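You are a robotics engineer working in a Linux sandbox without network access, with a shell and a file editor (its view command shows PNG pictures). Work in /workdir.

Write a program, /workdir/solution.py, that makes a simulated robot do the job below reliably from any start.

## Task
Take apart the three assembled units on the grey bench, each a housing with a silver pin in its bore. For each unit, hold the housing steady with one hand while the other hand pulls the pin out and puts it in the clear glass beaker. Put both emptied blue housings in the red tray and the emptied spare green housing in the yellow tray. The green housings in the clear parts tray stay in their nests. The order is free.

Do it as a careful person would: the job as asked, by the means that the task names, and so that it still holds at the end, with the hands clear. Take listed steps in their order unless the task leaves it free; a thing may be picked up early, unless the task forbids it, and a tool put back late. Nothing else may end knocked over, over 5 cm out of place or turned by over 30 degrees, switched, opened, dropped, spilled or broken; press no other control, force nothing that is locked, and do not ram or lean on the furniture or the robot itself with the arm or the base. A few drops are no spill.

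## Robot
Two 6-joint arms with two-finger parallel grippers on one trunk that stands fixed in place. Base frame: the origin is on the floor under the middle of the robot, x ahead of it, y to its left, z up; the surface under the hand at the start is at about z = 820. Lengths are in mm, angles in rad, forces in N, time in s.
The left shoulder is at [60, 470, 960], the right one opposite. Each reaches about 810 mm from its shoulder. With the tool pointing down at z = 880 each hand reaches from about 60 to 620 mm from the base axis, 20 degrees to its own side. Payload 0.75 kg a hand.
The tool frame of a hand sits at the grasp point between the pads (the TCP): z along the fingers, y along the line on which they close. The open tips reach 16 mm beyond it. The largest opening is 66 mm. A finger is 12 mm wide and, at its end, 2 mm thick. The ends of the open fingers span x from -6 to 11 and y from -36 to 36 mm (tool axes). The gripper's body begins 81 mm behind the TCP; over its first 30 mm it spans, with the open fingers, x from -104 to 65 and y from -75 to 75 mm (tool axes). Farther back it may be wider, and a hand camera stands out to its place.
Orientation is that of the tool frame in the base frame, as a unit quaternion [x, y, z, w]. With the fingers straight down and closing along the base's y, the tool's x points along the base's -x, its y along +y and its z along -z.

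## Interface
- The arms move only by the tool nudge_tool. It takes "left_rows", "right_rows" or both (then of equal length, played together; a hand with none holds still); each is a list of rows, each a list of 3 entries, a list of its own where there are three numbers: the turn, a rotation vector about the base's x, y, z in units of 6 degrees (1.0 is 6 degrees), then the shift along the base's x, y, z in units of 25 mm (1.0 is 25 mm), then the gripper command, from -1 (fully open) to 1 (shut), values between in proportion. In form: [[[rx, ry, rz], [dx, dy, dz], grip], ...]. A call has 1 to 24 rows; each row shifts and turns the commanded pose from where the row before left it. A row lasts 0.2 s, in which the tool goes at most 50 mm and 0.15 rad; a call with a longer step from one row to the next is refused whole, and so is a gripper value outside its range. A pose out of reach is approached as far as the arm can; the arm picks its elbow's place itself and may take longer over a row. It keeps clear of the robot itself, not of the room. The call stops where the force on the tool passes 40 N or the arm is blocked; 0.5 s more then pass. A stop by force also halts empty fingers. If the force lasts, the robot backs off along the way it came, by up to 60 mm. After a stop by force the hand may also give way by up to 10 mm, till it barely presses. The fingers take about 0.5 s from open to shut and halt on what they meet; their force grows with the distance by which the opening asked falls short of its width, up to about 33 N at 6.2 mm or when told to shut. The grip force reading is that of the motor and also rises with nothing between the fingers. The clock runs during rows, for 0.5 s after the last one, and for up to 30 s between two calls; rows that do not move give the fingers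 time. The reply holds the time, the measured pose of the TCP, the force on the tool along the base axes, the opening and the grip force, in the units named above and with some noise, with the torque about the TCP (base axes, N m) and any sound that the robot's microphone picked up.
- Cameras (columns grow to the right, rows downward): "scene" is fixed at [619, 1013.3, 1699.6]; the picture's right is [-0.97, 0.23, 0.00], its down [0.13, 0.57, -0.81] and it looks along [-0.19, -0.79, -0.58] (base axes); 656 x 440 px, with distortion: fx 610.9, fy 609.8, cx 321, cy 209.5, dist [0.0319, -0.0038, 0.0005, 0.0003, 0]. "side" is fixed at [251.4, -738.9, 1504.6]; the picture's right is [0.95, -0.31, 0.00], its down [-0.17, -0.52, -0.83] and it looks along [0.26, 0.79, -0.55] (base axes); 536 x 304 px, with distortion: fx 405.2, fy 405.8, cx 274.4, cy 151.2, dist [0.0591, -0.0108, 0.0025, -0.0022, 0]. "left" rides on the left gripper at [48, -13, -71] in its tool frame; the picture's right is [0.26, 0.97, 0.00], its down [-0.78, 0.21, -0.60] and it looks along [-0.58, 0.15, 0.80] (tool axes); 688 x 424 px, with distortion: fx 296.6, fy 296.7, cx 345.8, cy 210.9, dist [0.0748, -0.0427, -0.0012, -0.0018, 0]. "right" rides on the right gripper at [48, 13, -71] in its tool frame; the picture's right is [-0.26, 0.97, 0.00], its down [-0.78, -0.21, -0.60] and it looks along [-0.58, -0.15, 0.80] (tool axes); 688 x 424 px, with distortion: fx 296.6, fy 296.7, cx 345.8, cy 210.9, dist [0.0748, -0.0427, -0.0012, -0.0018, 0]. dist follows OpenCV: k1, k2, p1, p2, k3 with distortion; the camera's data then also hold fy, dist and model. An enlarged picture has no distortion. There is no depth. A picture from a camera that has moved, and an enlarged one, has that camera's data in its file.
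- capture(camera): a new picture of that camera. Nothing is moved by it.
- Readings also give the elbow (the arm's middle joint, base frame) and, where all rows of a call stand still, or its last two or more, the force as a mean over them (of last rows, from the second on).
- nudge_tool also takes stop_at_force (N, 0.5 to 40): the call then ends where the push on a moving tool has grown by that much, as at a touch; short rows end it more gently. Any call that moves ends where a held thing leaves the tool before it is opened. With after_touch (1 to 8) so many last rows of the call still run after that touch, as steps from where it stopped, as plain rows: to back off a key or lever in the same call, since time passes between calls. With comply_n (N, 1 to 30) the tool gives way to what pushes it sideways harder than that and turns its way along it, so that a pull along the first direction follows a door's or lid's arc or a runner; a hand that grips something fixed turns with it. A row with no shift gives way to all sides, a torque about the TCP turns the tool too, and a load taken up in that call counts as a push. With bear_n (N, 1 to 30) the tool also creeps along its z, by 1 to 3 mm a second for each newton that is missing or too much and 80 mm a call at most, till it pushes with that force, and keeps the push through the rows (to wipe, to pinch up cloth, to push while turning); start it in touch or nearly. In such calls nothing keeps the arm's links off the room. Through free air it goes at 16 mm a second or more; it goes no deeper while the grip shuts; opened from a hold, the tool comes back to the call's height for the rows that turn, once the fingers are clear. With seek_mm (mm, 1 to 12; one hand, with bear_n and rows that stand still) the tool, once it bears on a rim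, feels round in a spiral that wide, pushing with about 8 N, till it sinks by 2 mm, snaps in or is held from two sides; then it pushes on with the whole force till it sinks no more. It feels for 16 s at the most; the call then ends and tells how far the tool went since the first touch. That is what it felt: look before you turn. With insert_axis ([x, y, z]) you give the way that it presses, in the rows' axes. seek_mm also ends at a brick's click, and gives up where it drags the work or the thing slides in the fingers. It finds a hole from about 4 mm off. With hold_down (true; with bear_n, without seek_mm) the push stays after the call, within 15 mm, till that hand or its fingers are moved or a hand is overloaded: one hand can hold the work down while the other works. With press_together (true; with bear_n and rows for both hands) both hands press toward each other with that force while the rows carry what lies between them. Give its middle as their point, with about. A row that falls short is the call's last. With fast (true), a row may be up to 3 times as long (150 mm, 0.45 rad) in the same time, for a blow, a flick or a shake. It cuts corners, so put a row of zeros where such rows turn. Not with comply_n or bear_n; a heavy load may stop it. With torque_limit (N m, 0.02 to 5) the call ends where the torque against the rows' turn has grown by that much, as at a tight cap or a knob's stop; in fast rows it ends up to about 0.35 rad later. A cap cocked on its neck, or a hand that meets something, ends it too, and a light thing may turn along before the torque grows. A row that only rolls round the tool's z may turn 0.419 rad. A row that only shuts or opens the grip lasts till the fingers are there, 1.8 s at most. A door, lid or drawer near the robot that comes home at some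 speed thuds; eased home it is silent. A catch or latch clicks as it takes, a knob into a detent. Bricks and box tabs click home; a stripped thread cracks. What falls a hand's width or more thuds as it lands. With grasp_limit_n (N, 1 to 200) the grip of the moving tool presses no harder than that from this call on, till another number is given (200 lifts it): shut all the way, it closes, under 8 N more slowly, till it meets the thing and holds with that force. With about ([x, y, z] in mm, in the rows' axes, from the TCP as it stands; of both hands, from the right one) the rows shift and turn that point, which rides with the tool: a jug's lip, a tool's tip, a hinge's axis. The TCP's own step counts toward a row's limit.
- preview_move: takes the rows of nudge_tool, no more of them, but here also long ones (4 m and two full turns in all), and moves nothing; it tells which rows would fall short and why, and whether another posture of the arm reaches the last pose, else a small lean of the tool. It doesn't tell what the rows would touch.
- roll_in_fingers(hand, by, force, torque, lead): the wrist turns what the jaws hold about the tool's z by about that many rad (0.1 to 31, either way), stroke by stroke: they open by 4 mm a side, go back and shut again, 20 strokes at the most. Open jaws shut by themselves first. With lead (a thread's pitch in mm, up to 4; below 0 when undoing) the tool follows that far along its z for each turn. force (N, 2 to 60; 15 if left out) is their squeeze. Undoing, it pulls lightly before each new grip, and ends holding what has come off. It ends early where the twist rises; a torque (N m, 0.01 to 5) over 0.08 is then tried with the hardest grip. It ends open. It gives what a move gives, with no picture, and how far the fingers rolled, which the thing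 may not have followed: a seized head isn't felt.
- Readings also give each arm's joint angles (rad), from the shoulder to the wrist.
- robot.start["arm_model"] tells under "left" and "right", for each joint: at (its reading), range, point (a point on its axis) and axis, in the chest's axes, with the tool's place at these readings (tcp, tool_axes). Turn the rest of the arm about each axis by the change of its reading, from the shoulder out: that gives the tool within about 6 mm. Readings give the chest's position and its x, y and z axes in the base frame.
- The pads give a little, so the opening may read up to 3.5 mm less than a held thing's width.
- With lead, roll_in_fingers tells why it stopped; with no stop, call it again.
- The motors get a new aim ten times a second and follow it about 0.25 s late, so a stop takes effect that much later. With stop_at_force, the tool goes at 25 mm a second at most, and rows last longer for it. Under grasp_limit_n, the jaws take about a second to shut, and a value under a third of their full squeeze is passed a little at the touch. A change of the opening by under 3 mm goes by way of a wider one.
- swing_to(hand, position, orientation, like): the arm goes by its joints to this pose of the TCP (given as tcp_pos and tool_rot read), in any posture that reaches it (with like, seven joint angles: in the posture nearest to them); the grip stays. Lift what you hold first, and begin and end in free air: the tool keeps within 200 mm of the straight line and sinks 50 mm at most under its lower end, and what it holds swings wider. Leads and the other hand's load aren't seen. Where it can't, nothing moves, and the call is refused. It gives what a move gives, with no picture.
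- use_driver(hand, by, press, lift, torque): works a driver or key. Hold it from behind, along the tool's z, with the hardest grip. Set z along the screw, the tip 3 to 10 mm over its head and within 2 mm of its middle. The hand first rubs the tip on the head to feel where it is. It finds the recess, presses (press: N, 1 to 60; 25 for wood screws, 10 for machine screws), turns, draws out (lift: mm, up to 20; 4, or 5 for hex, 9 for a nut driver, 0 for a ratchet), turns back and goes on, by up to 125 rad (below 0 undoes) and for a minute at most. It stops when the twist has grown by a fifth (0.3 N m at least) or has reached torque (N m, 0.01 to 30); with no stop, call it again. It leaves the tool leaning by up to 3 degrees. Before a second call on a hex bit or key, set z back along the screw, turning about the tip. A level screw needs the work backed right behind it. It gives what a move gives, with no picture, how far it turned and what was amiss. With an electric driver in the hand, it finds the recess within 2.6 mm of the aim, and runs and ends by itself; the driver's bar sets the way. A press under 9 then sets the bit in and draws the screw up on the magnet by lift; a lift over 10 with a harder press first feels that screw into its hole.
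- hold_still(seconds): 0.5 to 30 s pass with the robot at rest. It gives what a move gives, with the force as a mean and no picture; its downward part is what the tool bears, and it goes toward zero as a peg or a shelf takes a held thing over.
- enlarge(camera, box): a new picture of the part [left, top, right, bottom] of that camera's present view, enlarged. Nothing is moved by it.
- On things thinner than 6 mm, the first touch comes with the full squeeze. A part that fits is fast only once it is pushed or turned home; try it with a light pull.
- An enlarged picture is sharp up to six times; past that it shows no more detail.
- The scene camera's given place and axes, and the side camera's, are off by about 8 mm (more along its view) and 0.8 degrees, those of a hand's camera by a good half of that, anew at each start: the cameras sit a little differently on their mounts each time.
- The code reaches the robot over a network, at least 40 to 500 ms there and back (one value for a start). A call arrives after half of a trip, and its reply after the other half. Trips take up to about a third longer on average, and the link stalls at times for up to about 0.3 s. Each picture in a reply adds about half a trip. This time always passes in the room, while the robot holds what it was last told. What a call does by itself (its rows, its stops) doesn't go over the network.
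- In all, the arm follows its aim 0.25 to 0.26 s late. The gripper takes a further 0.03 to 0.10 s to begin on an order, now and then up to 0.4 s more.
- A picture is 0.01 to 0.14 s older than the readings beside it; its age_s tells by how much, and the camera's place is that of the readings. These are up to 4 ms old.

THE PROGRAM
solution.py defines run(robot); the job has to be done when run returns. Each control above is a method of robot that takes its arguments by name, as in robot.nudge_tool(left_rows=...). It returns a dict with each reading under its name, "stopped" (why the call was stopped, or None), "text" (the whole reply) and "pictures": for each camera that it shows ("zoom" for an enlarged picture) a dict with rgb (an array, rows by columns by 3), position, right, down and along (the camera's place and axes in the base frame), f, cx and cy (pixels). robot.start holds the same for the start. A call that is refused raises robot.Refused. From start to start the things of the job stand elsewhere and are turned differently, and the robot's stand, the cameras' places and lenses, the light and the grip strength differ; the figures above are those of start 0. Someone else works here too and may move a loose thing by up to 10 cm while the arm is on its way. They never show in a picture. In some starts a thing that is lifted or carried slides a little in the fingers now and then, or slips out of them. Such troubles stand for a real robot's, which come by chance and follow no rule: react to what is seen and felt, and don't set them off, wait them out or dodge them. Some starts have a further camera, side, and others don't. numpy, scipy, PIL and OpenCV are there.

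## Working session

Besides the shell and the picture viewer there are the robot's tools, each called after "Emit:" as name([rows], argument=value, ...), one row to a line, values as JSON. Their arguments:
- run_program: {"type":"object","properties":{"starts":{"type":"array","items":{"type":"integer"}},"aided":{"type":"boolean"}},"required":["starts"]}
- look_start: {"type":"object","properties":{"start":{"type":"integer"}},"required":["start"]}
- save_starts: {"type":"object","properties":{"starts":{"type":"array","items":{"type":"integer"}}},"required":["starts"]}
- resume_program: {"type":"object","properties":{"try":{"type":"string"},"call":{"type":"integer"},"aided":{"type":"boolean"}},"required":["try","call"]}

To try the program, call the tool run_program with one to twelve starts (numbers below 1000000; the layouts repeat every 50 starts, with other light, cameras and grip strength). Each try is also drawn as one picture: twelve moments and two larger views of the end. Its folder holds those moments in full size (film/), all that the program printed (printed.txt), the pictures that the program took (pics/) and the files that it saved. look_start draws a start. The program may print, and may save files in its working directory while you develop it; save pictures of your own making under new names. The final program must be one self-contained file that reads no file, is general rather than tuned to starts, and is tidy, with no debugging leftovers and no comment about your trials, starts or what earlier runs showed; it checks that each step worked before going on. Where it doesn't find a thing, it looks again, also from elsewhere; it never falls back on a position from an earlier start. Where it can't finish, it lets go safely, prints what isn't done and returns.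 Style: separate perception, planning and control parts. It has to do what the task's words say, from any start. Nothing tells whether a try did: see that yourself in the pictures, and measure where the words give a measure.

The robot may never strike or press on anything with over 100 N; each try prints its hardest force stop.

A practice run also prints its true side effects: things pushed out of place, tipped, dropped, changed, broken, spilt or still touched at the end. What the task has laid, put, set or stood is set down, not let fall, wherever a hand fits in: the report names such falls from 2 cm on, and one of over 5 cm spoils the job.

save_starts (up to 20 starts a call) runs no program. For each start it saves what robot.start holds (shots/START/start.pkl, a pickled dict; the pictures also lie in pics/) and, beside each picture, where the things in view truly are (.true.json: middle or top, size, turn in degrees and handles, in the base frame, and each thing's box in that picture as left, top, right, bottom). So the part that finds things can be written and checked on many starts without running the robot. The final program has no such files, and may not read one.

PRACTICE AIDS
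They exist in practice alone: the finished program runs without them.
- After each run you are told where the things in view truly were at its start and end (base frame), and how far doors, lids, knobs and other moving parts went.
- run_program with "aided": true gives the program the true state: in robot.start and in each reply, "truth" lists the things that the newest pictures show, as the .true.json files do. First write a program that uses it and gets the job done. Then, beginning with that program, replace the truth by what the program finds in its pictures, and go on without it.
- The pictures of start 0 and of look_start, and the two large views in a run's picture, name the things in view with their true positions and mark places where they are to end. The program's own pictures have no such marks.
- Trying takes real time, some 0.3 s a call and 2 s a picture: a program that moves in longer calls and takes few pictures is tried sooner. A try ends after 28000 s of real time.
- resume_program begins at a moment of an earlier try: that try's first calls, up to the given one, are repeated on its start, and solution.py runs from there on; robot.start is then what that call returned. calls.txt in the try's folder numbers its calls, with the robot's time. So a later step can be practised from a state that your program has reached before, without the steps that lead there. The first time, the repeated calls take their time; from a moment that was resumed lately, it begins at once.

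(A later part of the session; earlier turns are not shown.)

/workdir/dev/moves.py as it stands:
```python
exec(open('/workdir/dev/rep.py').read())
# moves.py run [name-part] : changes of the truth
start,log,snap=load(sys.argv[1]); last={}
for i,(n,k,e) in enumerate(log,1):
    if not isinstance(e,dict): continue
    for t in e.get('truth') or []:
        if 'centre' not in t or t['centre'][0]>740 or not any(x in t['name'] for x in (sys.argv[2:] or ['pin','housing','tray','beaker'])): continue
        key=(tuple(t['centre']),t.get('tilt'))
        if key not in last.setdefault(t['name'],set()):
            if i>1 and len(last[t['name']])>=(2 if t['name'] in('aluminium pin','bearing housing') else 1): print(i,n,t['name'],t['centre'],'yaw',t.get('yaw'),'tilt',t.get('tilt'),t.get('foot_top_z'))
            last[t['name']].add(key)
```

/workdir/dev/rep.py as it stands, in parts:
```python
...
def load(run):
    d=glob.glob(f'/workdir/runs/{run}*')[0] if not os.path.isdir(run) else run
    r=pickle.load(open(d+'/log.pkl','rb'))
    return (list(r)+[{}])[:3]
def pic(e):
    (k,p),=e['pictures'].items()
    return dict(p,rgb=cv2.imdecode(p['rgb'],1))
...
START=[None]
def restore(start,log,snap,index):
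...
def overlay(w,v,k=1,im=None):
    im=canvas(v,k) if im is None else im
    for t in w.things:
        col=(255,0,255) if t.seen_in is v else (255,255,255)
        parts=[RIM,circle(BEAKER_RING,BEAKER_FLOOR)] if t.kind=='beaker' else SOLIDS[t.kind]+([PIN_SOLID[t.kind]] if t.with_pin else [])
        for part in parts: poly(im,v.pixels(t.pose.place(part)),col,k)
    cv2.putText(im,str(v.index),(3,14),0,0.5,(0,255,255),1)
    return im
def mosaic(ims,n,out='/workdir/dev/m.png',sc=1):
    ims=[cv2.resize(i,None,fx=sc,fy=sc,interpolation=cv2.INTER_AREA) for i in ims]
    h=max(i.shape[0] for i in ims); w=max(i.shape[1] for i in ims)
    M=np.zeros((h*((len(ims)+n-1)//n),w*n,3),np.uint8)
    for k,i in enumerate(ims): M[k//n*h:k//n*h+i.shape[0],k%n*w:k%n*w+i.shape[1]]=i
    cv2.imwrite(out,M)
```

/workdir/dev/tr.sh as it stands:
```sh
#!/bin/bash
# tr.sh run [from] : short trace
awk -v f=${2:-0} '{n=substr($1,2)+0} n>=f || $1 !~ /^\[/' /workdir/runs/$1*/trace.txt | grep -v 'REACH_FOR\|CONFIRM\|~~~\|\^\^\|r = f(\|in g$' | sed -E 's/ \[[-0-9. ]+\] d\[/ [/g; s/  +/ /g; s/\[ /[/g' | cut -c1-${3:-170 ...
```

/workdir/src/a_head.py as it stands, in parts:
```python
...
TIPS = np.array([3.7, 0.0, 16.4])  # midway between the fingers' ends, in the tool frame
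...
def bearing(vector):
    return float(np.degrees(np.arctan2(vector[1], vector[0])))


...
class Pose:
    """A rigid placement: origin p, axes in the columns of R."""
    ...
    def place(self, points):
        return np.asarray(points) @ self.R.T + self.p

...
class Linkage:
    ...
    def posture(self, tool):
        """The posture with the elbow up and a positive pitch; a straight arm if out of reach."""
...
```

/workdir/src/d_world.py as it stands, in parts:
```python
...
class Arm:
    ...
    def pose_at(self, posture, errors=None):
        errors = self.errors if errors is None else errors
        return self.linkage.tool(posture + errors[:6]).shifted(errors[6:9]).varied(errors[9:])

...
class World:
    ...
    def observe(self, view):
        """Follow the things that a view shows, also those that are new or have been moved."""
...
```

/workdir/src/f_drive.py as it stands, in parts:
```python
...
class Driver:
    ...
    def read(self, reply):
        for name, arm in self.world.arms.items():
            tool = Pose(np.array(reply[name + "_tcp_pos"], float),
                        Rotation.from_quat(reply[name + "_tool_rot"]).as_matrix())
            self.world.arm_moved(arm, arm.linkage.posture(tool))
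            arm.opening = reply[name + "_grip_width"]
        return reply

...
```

Emit:
run_program(starts=[0,1,2,3], aided=true)

```text
start 0: the program ran to its end; ended at 219 s after 113 calls; force stops 0; side effects: pin is still touched; picture: runs/016_start0/film.png
truly, at the start (base frame, mm): bearing housing middle [360.0, -150.0, 831.0], turned -90.0 degrees; aluminium pin middle [360.0, -150.0, 848.0], turned -90.0 degrees; lab beaker middle [569.0, 1.0, 867.0], turned 122.0 degrees; bearing housing middle [360.0, -20.0, 831.0], turned -90.0 degrees; aluminium pin middle [360.0, -20.0, 848.0], turned -90.0 degrees; spare bearing housing middle [360.0, 110.0, 830.0], turned -90.0 degrees; short aluminium pin middle [360.0, 110.0, 844.0], turned -90.0 degrees; reject tray middle [622.0, -177.0, 837.0], turned -10.0 degrees; hold tray middle [478.0, 173.0, 837.0], turned -177.0 degrees; inspect button middle [555.0, 312.0, 880.0], slid to -0.0 (shut 0.0, open 4.0); laptop power plug middle [540.0, -347.0, 865.0], turned 90.0 degrees; recipe dial middle [555.0, 367.0, 880.0], turned to -45.0 degrees (shut -45.0, open 45.0)
truly, at the end (base frame, mm): bearing housing middle [633.0, -130.0, 835.0], turned -45.0 degrees; lab beaker middle [579.0, -1.0, 867.0], turned 123.0 degrees; bearing housing middle [363.0, -19.0, 831.0], turned -90.0 degrees; aluminium pin middle [172.0, 297.0, 1051.0], turned -52.0 degrees; spare bearing housing middle [360.0, 110.0, 830.0], turned -90.0 degrees; short aluminium pin middle [360.0, 110.0, 844.0], turned -90.0 degrees; reject tray middle [622.0, -177.0, 837.0], turned -10.0 degrees; hold tray middle [478.0, 173.0, 837.0], turned -177.0 degrees; laptop power plug middle [540.0, -347.0, 865.0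], turned 90.0 degrees; camera data plug middle [540.0, -433.0, 877.0], turned 90.0 degrees; inspect button middle [555.0, 312.0, 880.0], slid to -0.0 (shut 0.0, open 4.0); recipe dial middle [555.0, 367.0, 880.0], turned to -45.0 degrees (shut -45.0, open 45.0); beacon switch middle [555.0, 422.0, 880.0], turned to 90.0 degrees (shut 0.0, open 90.0)
truly, parts that move: inspect button slides from 0 (shut) to 4 (open) mm: -0 at the start, -0 to -0 on the way, -0 at the end; recipe dial turns from -45 (shut) to 45 (open) degrees: -45 at the start, -45 to -45 on the way, -45 at the end; beacon switch turns from 0 (shut) to 90 (open) degrees: 90 at the start, 90 to 90 on the way, 90 at the end; camera switch turns from 0 (shut) to 90 (open) degrees: 90 at the start, 90 to 90 on the way, 90 at the end
PINS [([-407.0, 298.0, 231.0], 37), ([-219.0, 111.0, 24.0], 0)]
["[96] SETBACK the left hand's camera does not show the beaker thing", "[104] SETBACK the left hand's camera does not show the beaker thing", "[109] SETBACK the left hand's camera does not show the beaker thing"]

start 1: the program ran to its end; ended at 283 s after 138 calls; force stops 0; side effects: blue housing is still touched; picture: runs/016_start1/film.png
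truly, at the start (base frame, mm): bearing housing middle [360.0, -100.0, 831.0], turned -90.0 degrees; aluminium pin middle [360.0, -100.0, 848.0], turned -90.0 degrees; lab beaker middle [587.0, 35.0, 867.0], turned 171.0 degrees; bearing housing middle [360.0, 30.0, 831.0], turned -90.0 degrees; aluminium pin middle [360.0, 30.0, 848.0], turned -90.0 degrees; spare bearing housing middle [360.0, 160.0, 830.0], turned -90.0 degrees; short aluminium pin middle [360.0, 160.0, 844.0], turned -90.0 degrees; reject tray middle [601.0, -146.0, 837.0], turned -7.0 degrees; hold tray middle [611.0, 200.0, 837.0], turned -169.0 degrees; laptop power plug middle [540.0, -297.0, 865.0], turned 90.0 degrees; inspect button middle [555.0, 362.0, 880.0], slid to -0.0 (shut 0.0, open 4.0); camera data plug middle [540.0, -383.0, 877.0], turned 90.0 degrees
truly, at the end (base frame, mm): bearing housing middle [608.0, -101.0, 835.0], turned -88.0 degrees; aluminium pin middle [606.0, 35.0, 852.0], turned -41.0 degrees; lab beaker middle [591.0, 38.0, 867.0], turned 167.0 degrees; bearing housing middle [195.0, -293.0, 1051.0], turned -100.0 degrees; aluminium pin middle [584.0, 51.0, 852.0], turned -31.0 degrees; spare bearing housing middle [360.0, 160.0, 830.0], turned -90.0 degrees; short aluminium pin middle [360.0, 160.0, 844.0], turned -90.0 degrees; reject tray middle [601.0, -146.0, 837.0], turned -7.0 degrees; hold tray middle [611.0, 200.0, 837.0], turned -169.0 degrees; laptop power plug middle [540.0, -297.0, 865.0], turned 90.0 degrees; camera data plug middle [540.0, -383.0, 877.0], turned 90.0 degrees; inspect button middle [555.0, 362.0, 880.0], slid to -0.0 (shut 0.0, open 4.0); recipe dial middle [555.0, 417.0, 880.0], turned to -45.0 degrees (shut -45.0, open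 45.0)
truly, parts that move: inspect button slides from 0 (shut) to 4 (open) mm: -0 at the start, -0 to -0 on the way, -0 at the end; recipe dial turns from -45 (shut) to 45 (open) degrees: -45 at the start, -45 to -45 on the way, -45 at the end; beacon switch turns from 0 (shut) to 90 (open) degrees: 90 at the start, 90 to 90 on the way, 90 at the end; camera switch turns from 0 (shut) to 90 (open) degrees: 90 at the start, 90 to 90 on the way, 90 at the end
PINS [([15.0, -3.0, 32.0], 0), ([-7.0, 13.0, 32.0], 0), ([-231.0, 122.0, 24.0], 0)]
["[64] SETBACK the right hand's camera does not show the red thing", "[129] SETBACK the right hand's camera does not show the red thing", "[134] SETBACK the right hand's camera does not show the red thing"]

start 2: the program ran to its end; ended at 315 s after 168 calls; force stops 0; side effects: short pin is still touched; picture: runs/016_start2/film.png
truly, at the start (base frame, mm): bearing housing middle [360.0, -100.0, 831.0], turned -90.0 degrees; aluminium pin middle [360.0, -100.0, 848.0], turned -90.0 degrees; lab beaker middle [564.0, 32.0, 867.0], turned 140.0 degrees; bearing housing middle [360.0, 30.0, 831.0], turned -90.0 degrees; aluminium pin middle [360.0, 30.0, 848.0], turned -90.0 degrees; spare bearing housing middle [360.0, 160.0, 830.0], turned -90.0 degrees; short aluminium pin middle [360.0, 160.0, 844.0], turned -90.0 degrees; reject tray middle [620.0, -133.0, 837.0], turned -6.0 degrees; hold tray middle [516.0, 236.0, 837.0], turned -82.0 degrees; laptop power plug middle [540.0, -297.0, 865.0], turned 90.0 degrees; inspect button middle [555.0, 362.0, 880.0], slid to -0.0 (shut 0.0, open 4.0)
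truly, at the end (base frame, mm): bearing housing middle [602.0, -180.0, 835.0], turned -153.0 degrees; aluminium pin middle [589.0, 29.0, 852.0], turned -36.0 degrees; lab beaker middle [573.0, 33.0, 867.0], turned 136.0 degrees; bearing housing middle [624.0, -110.0, 835.0], turned -116.0 degrees; aluminium pin middle [563.0, 48.0, 852.0], turned -41.0 degrees; spare bearing housing middle [361.0, 162.0, 830.0], turned -90.0 degrees; short aluminium pin middle [182.0, 307.0, 1057.0], turned -48.0 degrees; reject tray middle [620.0, -133.0, 837.0], turned -6.0 degrees; hold tray middle [516.0, 236.0, 837.0], turned -82.0 degrees; laptop power plug middle [540.0, -297.0, 865.0], turned 90.0 degrees; camera data plug middle [540.0, -383.0, 877.0], turned 90.0 degrees; inspect button middle [555.0, 362.0, 880.0], slid to -0.0 (shut 0.0, open 4.0); recipe dial middle [555.0, 417.0, 880.0], turned to -45.0 degrees (shut -45.0, open 45.0)
truly, parts that move: inspect button slides from 0 (shut) to 4 (open) mm: -0 at the start, -0 to -0 on the way, -0 at the end; recipe dial turns from -45 (shut) to 45 (open) degrees: -45 at the start, -45 to -45 on the way, -45 at the end; beacon switch turns from 0 (shut) to 90 (open) degrees: 90 at the start, 90 to 90 on the way, 90 at the end; camera switch turns from 0 (shut) to 90 (open) degrees: 90 at the start, 90 to 90 on the way, 90 at the end
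PINS [([16.0, -4.0, 32.0], 0), ([-10.0, 15.0, 32.0], 0), ([-391.0, 274.0, 237.0], 41)]
["[64] SETBACK the right hand's camera does not show the red thing", "[156] SETBACK the left hand's camera does not show the beaker thing", "[164] SETBACK the left hand's camera does not show the beaker thing"]

start 3: the program ran to its end; ended at 375 s after 215 calls; force stops 0; side effects: none; picture: runs/016_start3/film.png
truly, at the start (base frame, mm): bearing housing middle [360.0, -150.0, 831.0], turned -90.0 degrees; aluminium pin middle [360.0, -150.0, 848.0], turned -90.0 degrees; lab beaker middle [485.0, 1.0, 867.0], turned -91.0 degrees; bearing housing middle [360.0, -20.0, 831.0], turned -90.0 degrees; aluminium pin middle [360.0, -20.0, 848.0], turned -90.0 degrees; spare bearing housing middle [360.0, 110.0, 830.0], turned -90.0 degrees; short aluminium pin middle [360.0, 110.0, 844.0], turned -90.0 degrees; reject tray middle [514.0, -178.0, 837.0], turned -8.0 degrees; hold tray middle [594.0, 172.0, 837.0], turned -121.0 degrees; inspect button middle [555.0, 312.0, 880.0], slid to -0.0 (shut 0.0, open 4.0); laptop power plug middle [540.0, -347.0, 865.0], turned 90.0 degrees; recipe dial middle [555.0, 367.0, 880.0], turned to -45.0 degrees (shut -45.0, open 45.0)
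truly, at the end (base frame, mm): bearing housing middle [523.0, -134.0, 835.0], turned -99.0 degrees; aluminium pin middle [482.0, 5.0, 852.0], turned -42.0 degrees; lab beaker middle [469.0, 20.0, 867.0], turned -107.0 degrees; bearing housing middle [528.0, -204.0, 835.0], turned -98.0 degrees; aluminium pin middle [456.0, 23.0, 852.0], turned -95.0 degrees; spare bearing housing middle [574.0, 185.0, 834.0], turned -71.0 degrees; short aluminium pin middle [461.0, 1.0, 905.0], turned -114.0 degrees; reject tray middle [514.0, -178.0, 837.0], turned -8.0 degrees; hold tray middle [594.0, 172.0, 837.0], turned -121.0 degrees; laptop power plug middle [540.0, -347.0, 865.0], turned 90.0 degrees; inspect button middle [555.0, 312.0, 880.0], slid to -0.0 (shut 0.0, open 4.0); recipe dial middle [555.0, 367.0, 880.0], turned to -45.0 degrees (shut -45.0, open 45.0); camera data plug middle [540.0, -433.0, 877.0], turned 90.0 degrees; beacon switch middle [555.0, 422.0, 880.0], turned to 90.0 degrees (shut 0.0, open 90.0)
truly, parts that move: inspect button slides from 0 (shut) to 4 (open) mm: -0 at the start, -0 to -0 on the way, -0 at the end; recipe dial turns from -45 (shut) to 45 (open) degrees: -45 at the start, -45 to -45 on the way, -45 at the end; beacon switch turns from 0 (shut) to 90 (open) degrees: 90 at the start, 90 to 90 on the way, 90 at the end; camera switch turns from 0 (shut) to 90 (open) degrees: 90 at the start, 90 to 90 on the way, 90 at the end
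PINS [([13.0, -15.0, 32.0], 0), ([-13.0, 3.0, 32.0], 0), ([-8.0, -19.0, 85.0], 3)]
["[98] SETBACK the left hand's camera does not show the beaker thing", "[200] SETBACK the left hand's camera does not show the yellow thing"]
```

```bash
cd /workdir; cat > dev/show2.py <<'EOF'
exec(open('/workdir/dev/rep.py').read())
# show2.py cols scale run:idx ...
ims=[]; cache={}
for a in sys.argv[3:]:
    r,idx=a.split(':')
    start,log,snap=load(r); START[0]=start
    for i in map(int,idx.split(',')):
        if i in snap:
            w,v=restore(start,log,snap,i); w.observe(v); ims.append(overlay(w,v))
        else:
            im=pic(log[i-1][2])['rgb'][...,::-1].copy(); cv2.putText(im,str(i),(3,14),0,0.5,(0,255,255),1); ims.append(im)
mosaic(ims,int(sys.argv[1]),sc=float(sys.argv[2]))
EOF
export OMP_NUM_THREADS=1; dev/tr.sh 016_start3 38 | grep -v settle | grep -A9 DROP | cut -c1-120;  python dev/moves.py 016_start3 beaker; python dev/show2.py 3 0.85 016_start0:96,104 016_start2:156,64 016_start3:98,200,215 016_start1:64,129 | cut -c1-150
```

```text
[96] DROP left cpu 48
[98] see left #98 red? [4.3 -1.5] y0 | yellow? [4.1 2.4] y-0 | blue? [4.4 -0.6] y0
[98] SETBACK the left hand's camera does not show the beaker thing
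[100] opening right 66.0 -> 65.6
[102] TAKE_STOCK cpu 49
[103] see fixed #103 red [4.4 -1.6] y0 | yellow [4.1 2.5] y-0 | blue [3.3 1.2] y-0 | blue [4.3 -0.7] y0 | green [2.6 1.6
[104] see fixed #104 red [4.4 -1.6] y0 | yellow [4.2 2.6] y-0 | blue [3.1 0.9] y-1 | blue [4.4 -0.7] y0 | green [2.6 1.5
[104] DROP left cpu 51
[106] see left #106 yellow? [4.5 2.5] y-0 | blue? [4.5 -0.7] y0 | beaker [4.6 -2. ]
[109] see left #109 red? [4.5 -1.7] y0 | blue [4.5 -0.8] y1
[117] opening left 29.5 -> 26.9
[119] see left #119 yellow? [4.5 2.5] y-0
[119] TAKE_STOCK cpu 53
[121] see fixed #121 red [4.6 -1.7] y0 | yellow [4.5 2.5] y-0 | blue [3.3 0.9] y-1 | blue? [4.5 -0.8] y1 | green [2.7 1.
[122] see fixed #122 red [4.6 -1.7] y0 | yellow [4.5 2.5] y-0 | blue [3.2 0.8] y-1 | blue [4.5 -0.8] y1 | green? [2.7 1.
[122] PICK_UP blue cpu 54
[124] see right #124 red? [4.6 -1.8] y0 | yellow? [4.4 2.4] y-0 | blue [3.2 0.5] y-1 | blue? [4.5 -0.9] y1 | beaker [3.6
--
[167] DROP right cpu 66
[169] see right #169 red? [3.7 -2. ] y0 | beaker [2.6 -2. ]
[172] see right #172 
[180] opening right 29.5 -> 29.6
[182] see right #182 red? [3.8 -2. ] y0 | beaker [2.1 -2.6]
[184] opening left 66.0 -> 65.9
[186] see left #186 red [3.8 -2.1] y0 | yellow [3.8 2.1] y-0 | green [1.6 2. ] y1 | beaker [2.1 -2.5]
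[186] TAKE_STOCK cpu 69
[188] see fixed #188 red [3.8 -2.1] y0 | yellow [3.9 2.1] y-0 | green [1.7 1.6] y1 | beaker [2. -1.5]
[189] see fixed #189 red [3.9 -2.1] y0 | yellow [3.9 2.1] y-0 | blue [4.5 -2.1] y1 | blue [3.8 -1.1] y1 | green [1.5 2. 
46 nudge_tool lab beaker [491.0, 0.0, 867.0] yaw -92.0 tilt 0 [820.0, 915.0]
112 nudge_tool lab beaker [491.0, -1.0, 867.0] yaw -92.0 tilt 0 [820.0, 915.0]
116 nudge_tool lab beaker [495.0, -6.0, 868.0] yaw -91.0 tilt 1 [820.0, 916.0]
117 nudge_tool lab beaker [495.0, -5.0, 868.0] yaw -90.0 tilt 1 [820.0, 916.0]
118 nudge_tool lab beaker [466.0, 27.0, 871.0] yaw -101.0 tilt 8 [817.0, 926.0]
119 capture lab beaker [466.0, 27.0, 871.0] yaw -101.0 tilt 9 [817.0, 926.0]
120 nudge_tool lab beaker [472.0, 19.0, 867.0] yaw -100.0 tilt 0 [820.0, 915.0]
170 nudge_tool lab beaker [471.0, 19.0, 868.0] yaw -100.0 tilt 0 [820.0, 915.0]
171 nudge_tool lab beaker [471.0, 19.0, 867.0] yaw -100.0 tilt 0 [820.0, 915.0]
173 nudge_tool lab beaker [468.0, 22.0, 867.0] yaw -103.0 tilt 0 [820.0, 915.0]
174 nudge_tool lab beaker [469.0, 20.0, 867.0] yaw -107.0 tilt 0 [820.0, 915.0]
[96]   see left #96 red [ 625.5 -184.3  821.2] d[ 3.5 -7.3] y-0 | blue? [ 636.5 -134.5  822.1] d[ 3.5 -4.5] y-1
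[104]   see left #104 red? [ 625.4 -184.5  821.2] d[ 3.4 -7.5] y-0 | blue? [ 636.4 -134.2  821.8] d[ 3.4 -4.2] y-1
[156]   see left #156 red? [ 618.6 -132.8  822.5] d[-1.4  0.2] y0 | blue? [ 600.8 -180.2  824.1] d[-1.2 -0.2] y1
[64]   see right #64 
[98]   see left #98 red? [ 518.3 -179.5  820. ] d[ 4.3 -1.5] y0 | yellow? [598.1 174.4 820.6] d[4.1 2.4] y-0 | blue? [ 527.4 -134.6  822.8] d[ 4.4 -0.
[200]   see left #200 
[64]   see right #64 
[129]   see right #129 blue [ 613.7 -103.4  823.3] d[ 5.7 -2.4] y-0
```

View /workdir/dev/m.png

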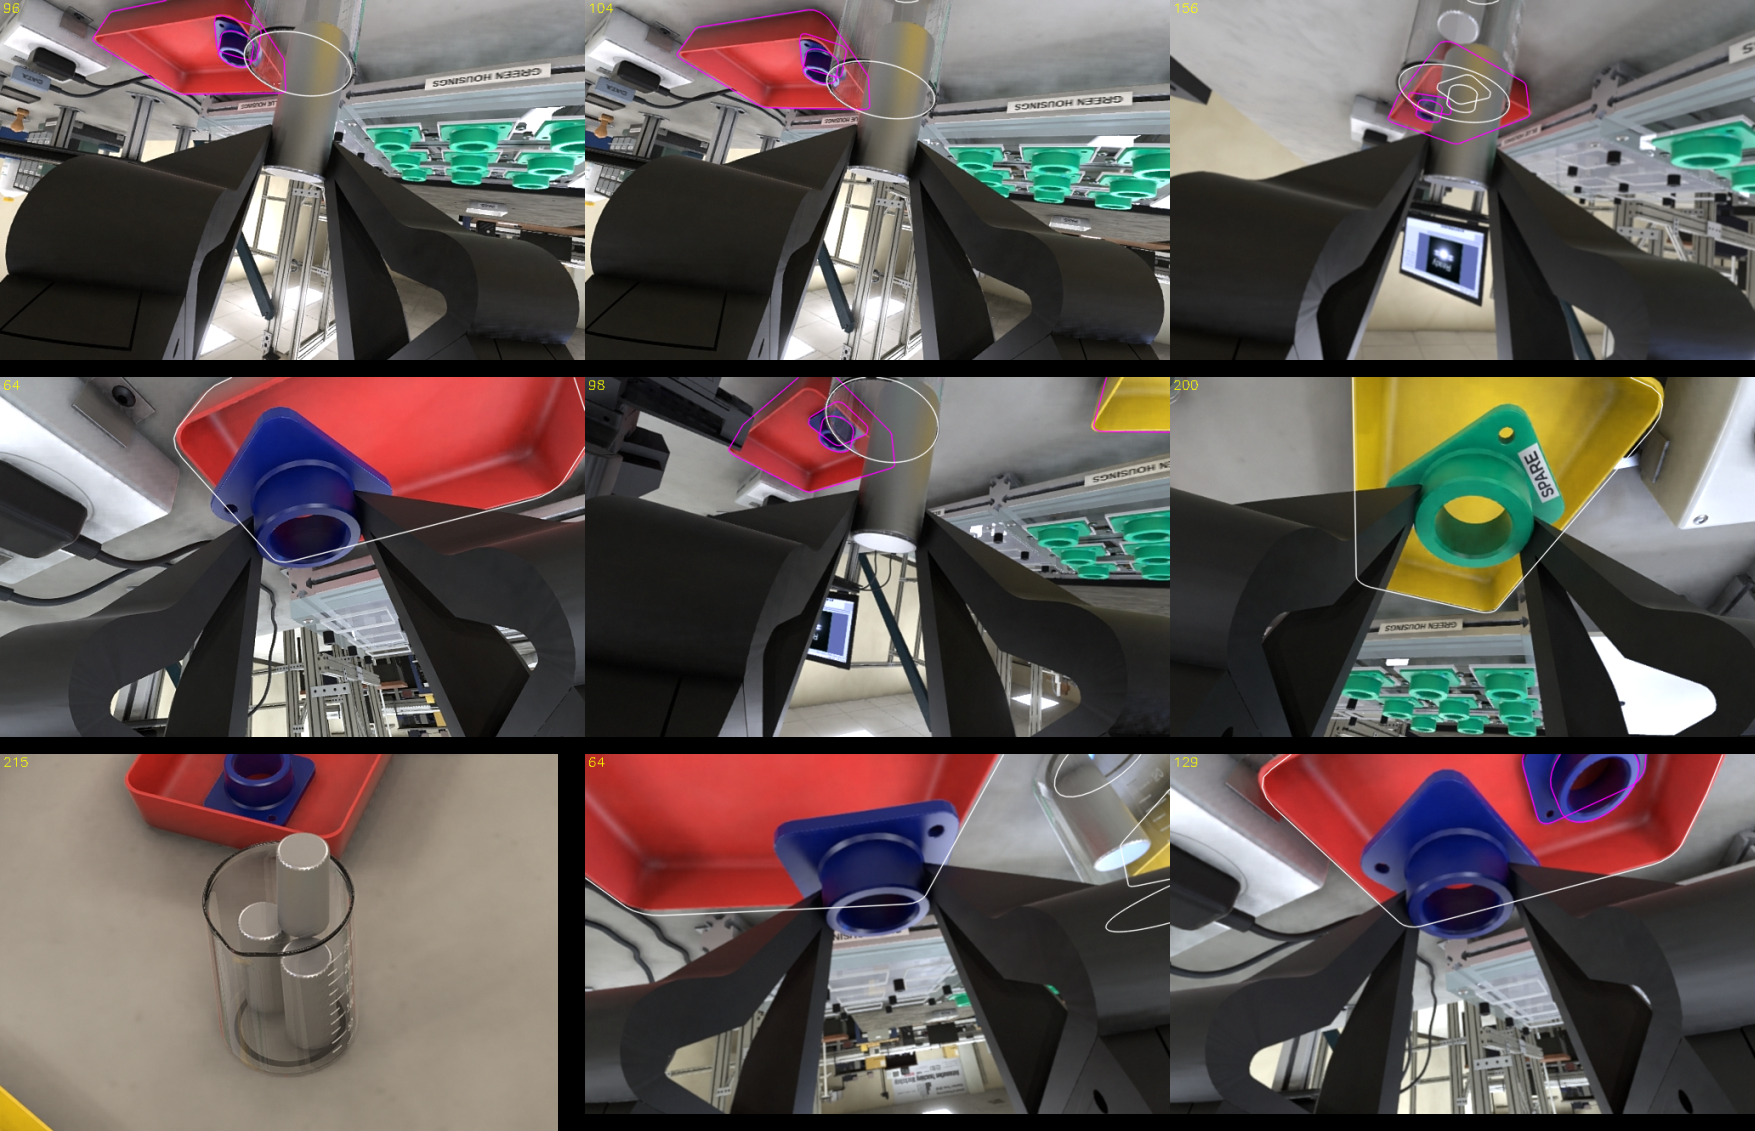

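```bash
cd /workdir; cat > dev/det.py <<'EOF'
exec(open('/workdir/dev/rep.py').read())
# det.py run from to
start,log,snap=load(sys.argv[1]); START[0]=start
w=None
for i in range(int(sys.argv[2]),int(sys.argv[3])+1):
    n,k,e=log[i-1]
    j=max(j for j in snap if j<=i); w,_=restore(start,log,snap,j); w.observe.__func__; 
    s=f'{i} {n[:5]} '
    if n=='nudge_tool':
        c=list(k)[0].split('_')[0]; a=w.arms[c]; rows=k[c+'_rows']
        q=a.linkage.posture(Pose(np.array(e[c+'_tcp_pos']),Rotation.from_quat(e[c+'_tool_rot']).as_matrix())); P=a.pose_at(q)
        s+=f"{c[0]} n{len(rows)} cmd{np.sum([r[1] for r in rows],0)*25} tips{P.place(TIPS)} h{bearing(P.R[:,2]):.0f} t{np.degrees(np.arccos(-P.R[2,2])):.0f} roll{np.degrees(np.arcsin(P.R[2,1])):.0f} w{e[c+'_grip_width']} F{np.array(e[c+'_wrist_force'])}"
    for t in e.get('truth') or []:
        if any(x in t['name'] for x in sys.argv[4:]) and t['centre'][0]<740: s+=f" {t['name'].split()[-1]}{np.array(t['centre'],int)}t{t['tilt']}"
    print(s)
EOF
export OMP_NUM_THREADS=1; python dev/det.py 016_start3 105 120 beaker pin | sed 's/pin\[360 110 844\]t0//'; dev/tr.sh 016_start3 104 | head -10;  python dev/show2.py 3 0.85 016_start3:106,109,119 | cut -c1-150
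```

```text
105 nudge l n14 cmd[ 278.7 -247.4  -85.9] tips[465.2  45.4 965.3] h-60 t41 roll-0 w23.6 F[-12.6  10.5  -0.5] pin[505  -3 852]t0 beaker[491   0 867]t0 pin[459  47 949]t2 
106 captu  pin[505  -3 852]t0 beaker[491   0 867]t0 pin[460  47 949]t2 
107 nudge l n5 cmd[ 28.6 -50.3   5.5] tips[498.3  -2.3 970.6] h-60 t42 roll-0 w23.6 F[-14.8  15.3  -3.3] pin[505  -3 852]t0 beaker[491   0 867]t0 pin[493  -1 955]t1 
108 nudge l n1 cmd[-1.9 -2.3  8.7] tips[497.7  -5.6 976.1] h-60 t42 roll-1 w23.6 F[-13.1  14.5  -4.8] pin[505  -3 852]t0 beaker[491   0 867]t0 pin[492  -4 961]t1 
109 captu  pin[505  -3 852]t0 beaker[491   0 867]t0 pin[492  -4 961]t1 
110 nudge l n6 cmd[ -3.1   6.6 -49.1] tips[492.2   2.5 928.5] h-59 t34 roll0 w23.6 F[-14.4  16.4  -2.8] pin[505  -3 852]t0 beaker[491   0 867]t0 pin[485   6 915]t8 
111 nudge l n1 cmd[3.9 0.7 1.6] tips[493.3   1.5 929.7] h-59 t34 roll0 w23.6 F[-16.3  15.7  -3.4] pin[505  -3 852]t0 beaker[491   0 867]t0 pin[486   5 916]t8 
112 nudge l n3 cmd[ -3.5   4.6 -26.2] tips[495.4   0.2 924.2] h-59 t36 roll1 w23.6 F[ 10.5 -10.   14.8] pin[506  -5 852]t1 beaker[491  -1 867]t0 pin[488   3 910]t6 
113 nudge l n2 cmd[ -2.5   5.5 -15.7] tips[493.2   2.4 923.8] h-58 t36 roll0 w23.6 F[  9.9 -11.8  20.1] pin[505  -3 853]t3 beaker[491   0 867]t0 pin[486   5 910]t6 
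114 nudge l n2 cmd[  0.6   0.9 -10.4] tips[492.9   2.5 923.8] h-58 t35 roll1 w23.6 F[-13.9  12.   17.5] pin[505  -3 853]t4 beaker[491   0 867]t0 pin[485   6 910]t7 
115 nudge l n2 cmd[ -2.3   4.5 -20.2] tips[493.7   3.4 922.3] h-58 t35 roll1 w23.8 F[-0.5 -1.5 32.7] pin[507  -4 852]t0 beaker[491  -1 867]t0 pin[487   5 909]t2 
116 nudge l n2 cmd[ -3.1   3.  -14.6] tips[491.5   6.3 908.8] h-59 t34 roll-0 w23.8 F[-7.6  7.8 30.2] pin[511 -18 853]t1 beaker[495  -6 868]t1 pin[488   4 904]t26 
117 nudge l n1 cmd[0. 0. 0.] tips[492.8   7.3 908.8] h-59 t34 roll-0 w26.9 F[-12.8  12.5  28.6] pin[510 -17 853]t1 beaker[495  -5 868]t1 pin[488   5 904]t25 
118 nudge l n14 cmd[-27.4  33.7  80.2] tips[458.7  49.8 913.6] h-61 t36 roll-1 w29.5 F[ 13.8 -12.7   0.8] pin[480  11 859]t8 beaker[466  27 871]t8 pin[456  41 906]t32 
119 captu  pin[480  11 859]t8 beaker[466  27 871]t9 pin[456  41 906]t32 
120 nudge l n15 cmd[-265.   240.3  126. ] tips[ 185.1  291.5 1057. ] h-64 t8 roll-1 w29.8 F[ 7.8 -6.7  4.5] pin[486   5 852]t0 beaker[472  19 867]t0 pin[462  23 904]t30 
[104] see fixed #104 red [4.4 -1.6] y0 | yellow [4.2 2.6] y-0 | blue [3.1 0.9] y-1 | blue [4.4 -0.7] y0 | green [2.6 1.5] y-0 | beaker [4.7 -2. ]
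[104] DROP left cpu 51
[106] see left #106 yellow? [4.5 2.5] y-0 | blue? [4.5 -0.7] y0 | beaker [4.6 -2. ]
[108] settle left 2.6 [1.3 -0.8 2.1] [-0. 0.3 0.3]
[109] see left #109 red? [4.5 -1.7] y0 | blue [4.5 -0.8] y1
[111] settle left 1.1 [-1. -0.1 -0.5] [0. 0. -0.1]
[116] settle left 1.5 [-0.7 1.1 0.6] [0.1 0.6 0.5]
[117] opening left 29.5 -> 26.9
[119] see left #119 yellow? [4.5 2.5] y-0
[119] TAKE_STOCK cpu 53
[106]   see left #106 yellow? [598.5 174.5 820.6] d[4.5 2.5] y-0 | blue? [ 527.5 -134.7  822.9] d[ 4.5 -0.7] y0 | beaker [495.6  -2.  820.2] d[ 4.6 -2
[109]   see left #109 red? [ 518.5 -179.7  820.2] d[ 4.5 -1.7] y0 | blue [ 527.5 -134.8  822.8] d[ 4.5 -0.8] y1
[119]   see left #119 yellow? [598.5 174.5 820.6] d[4.5 2.5] y-0
```

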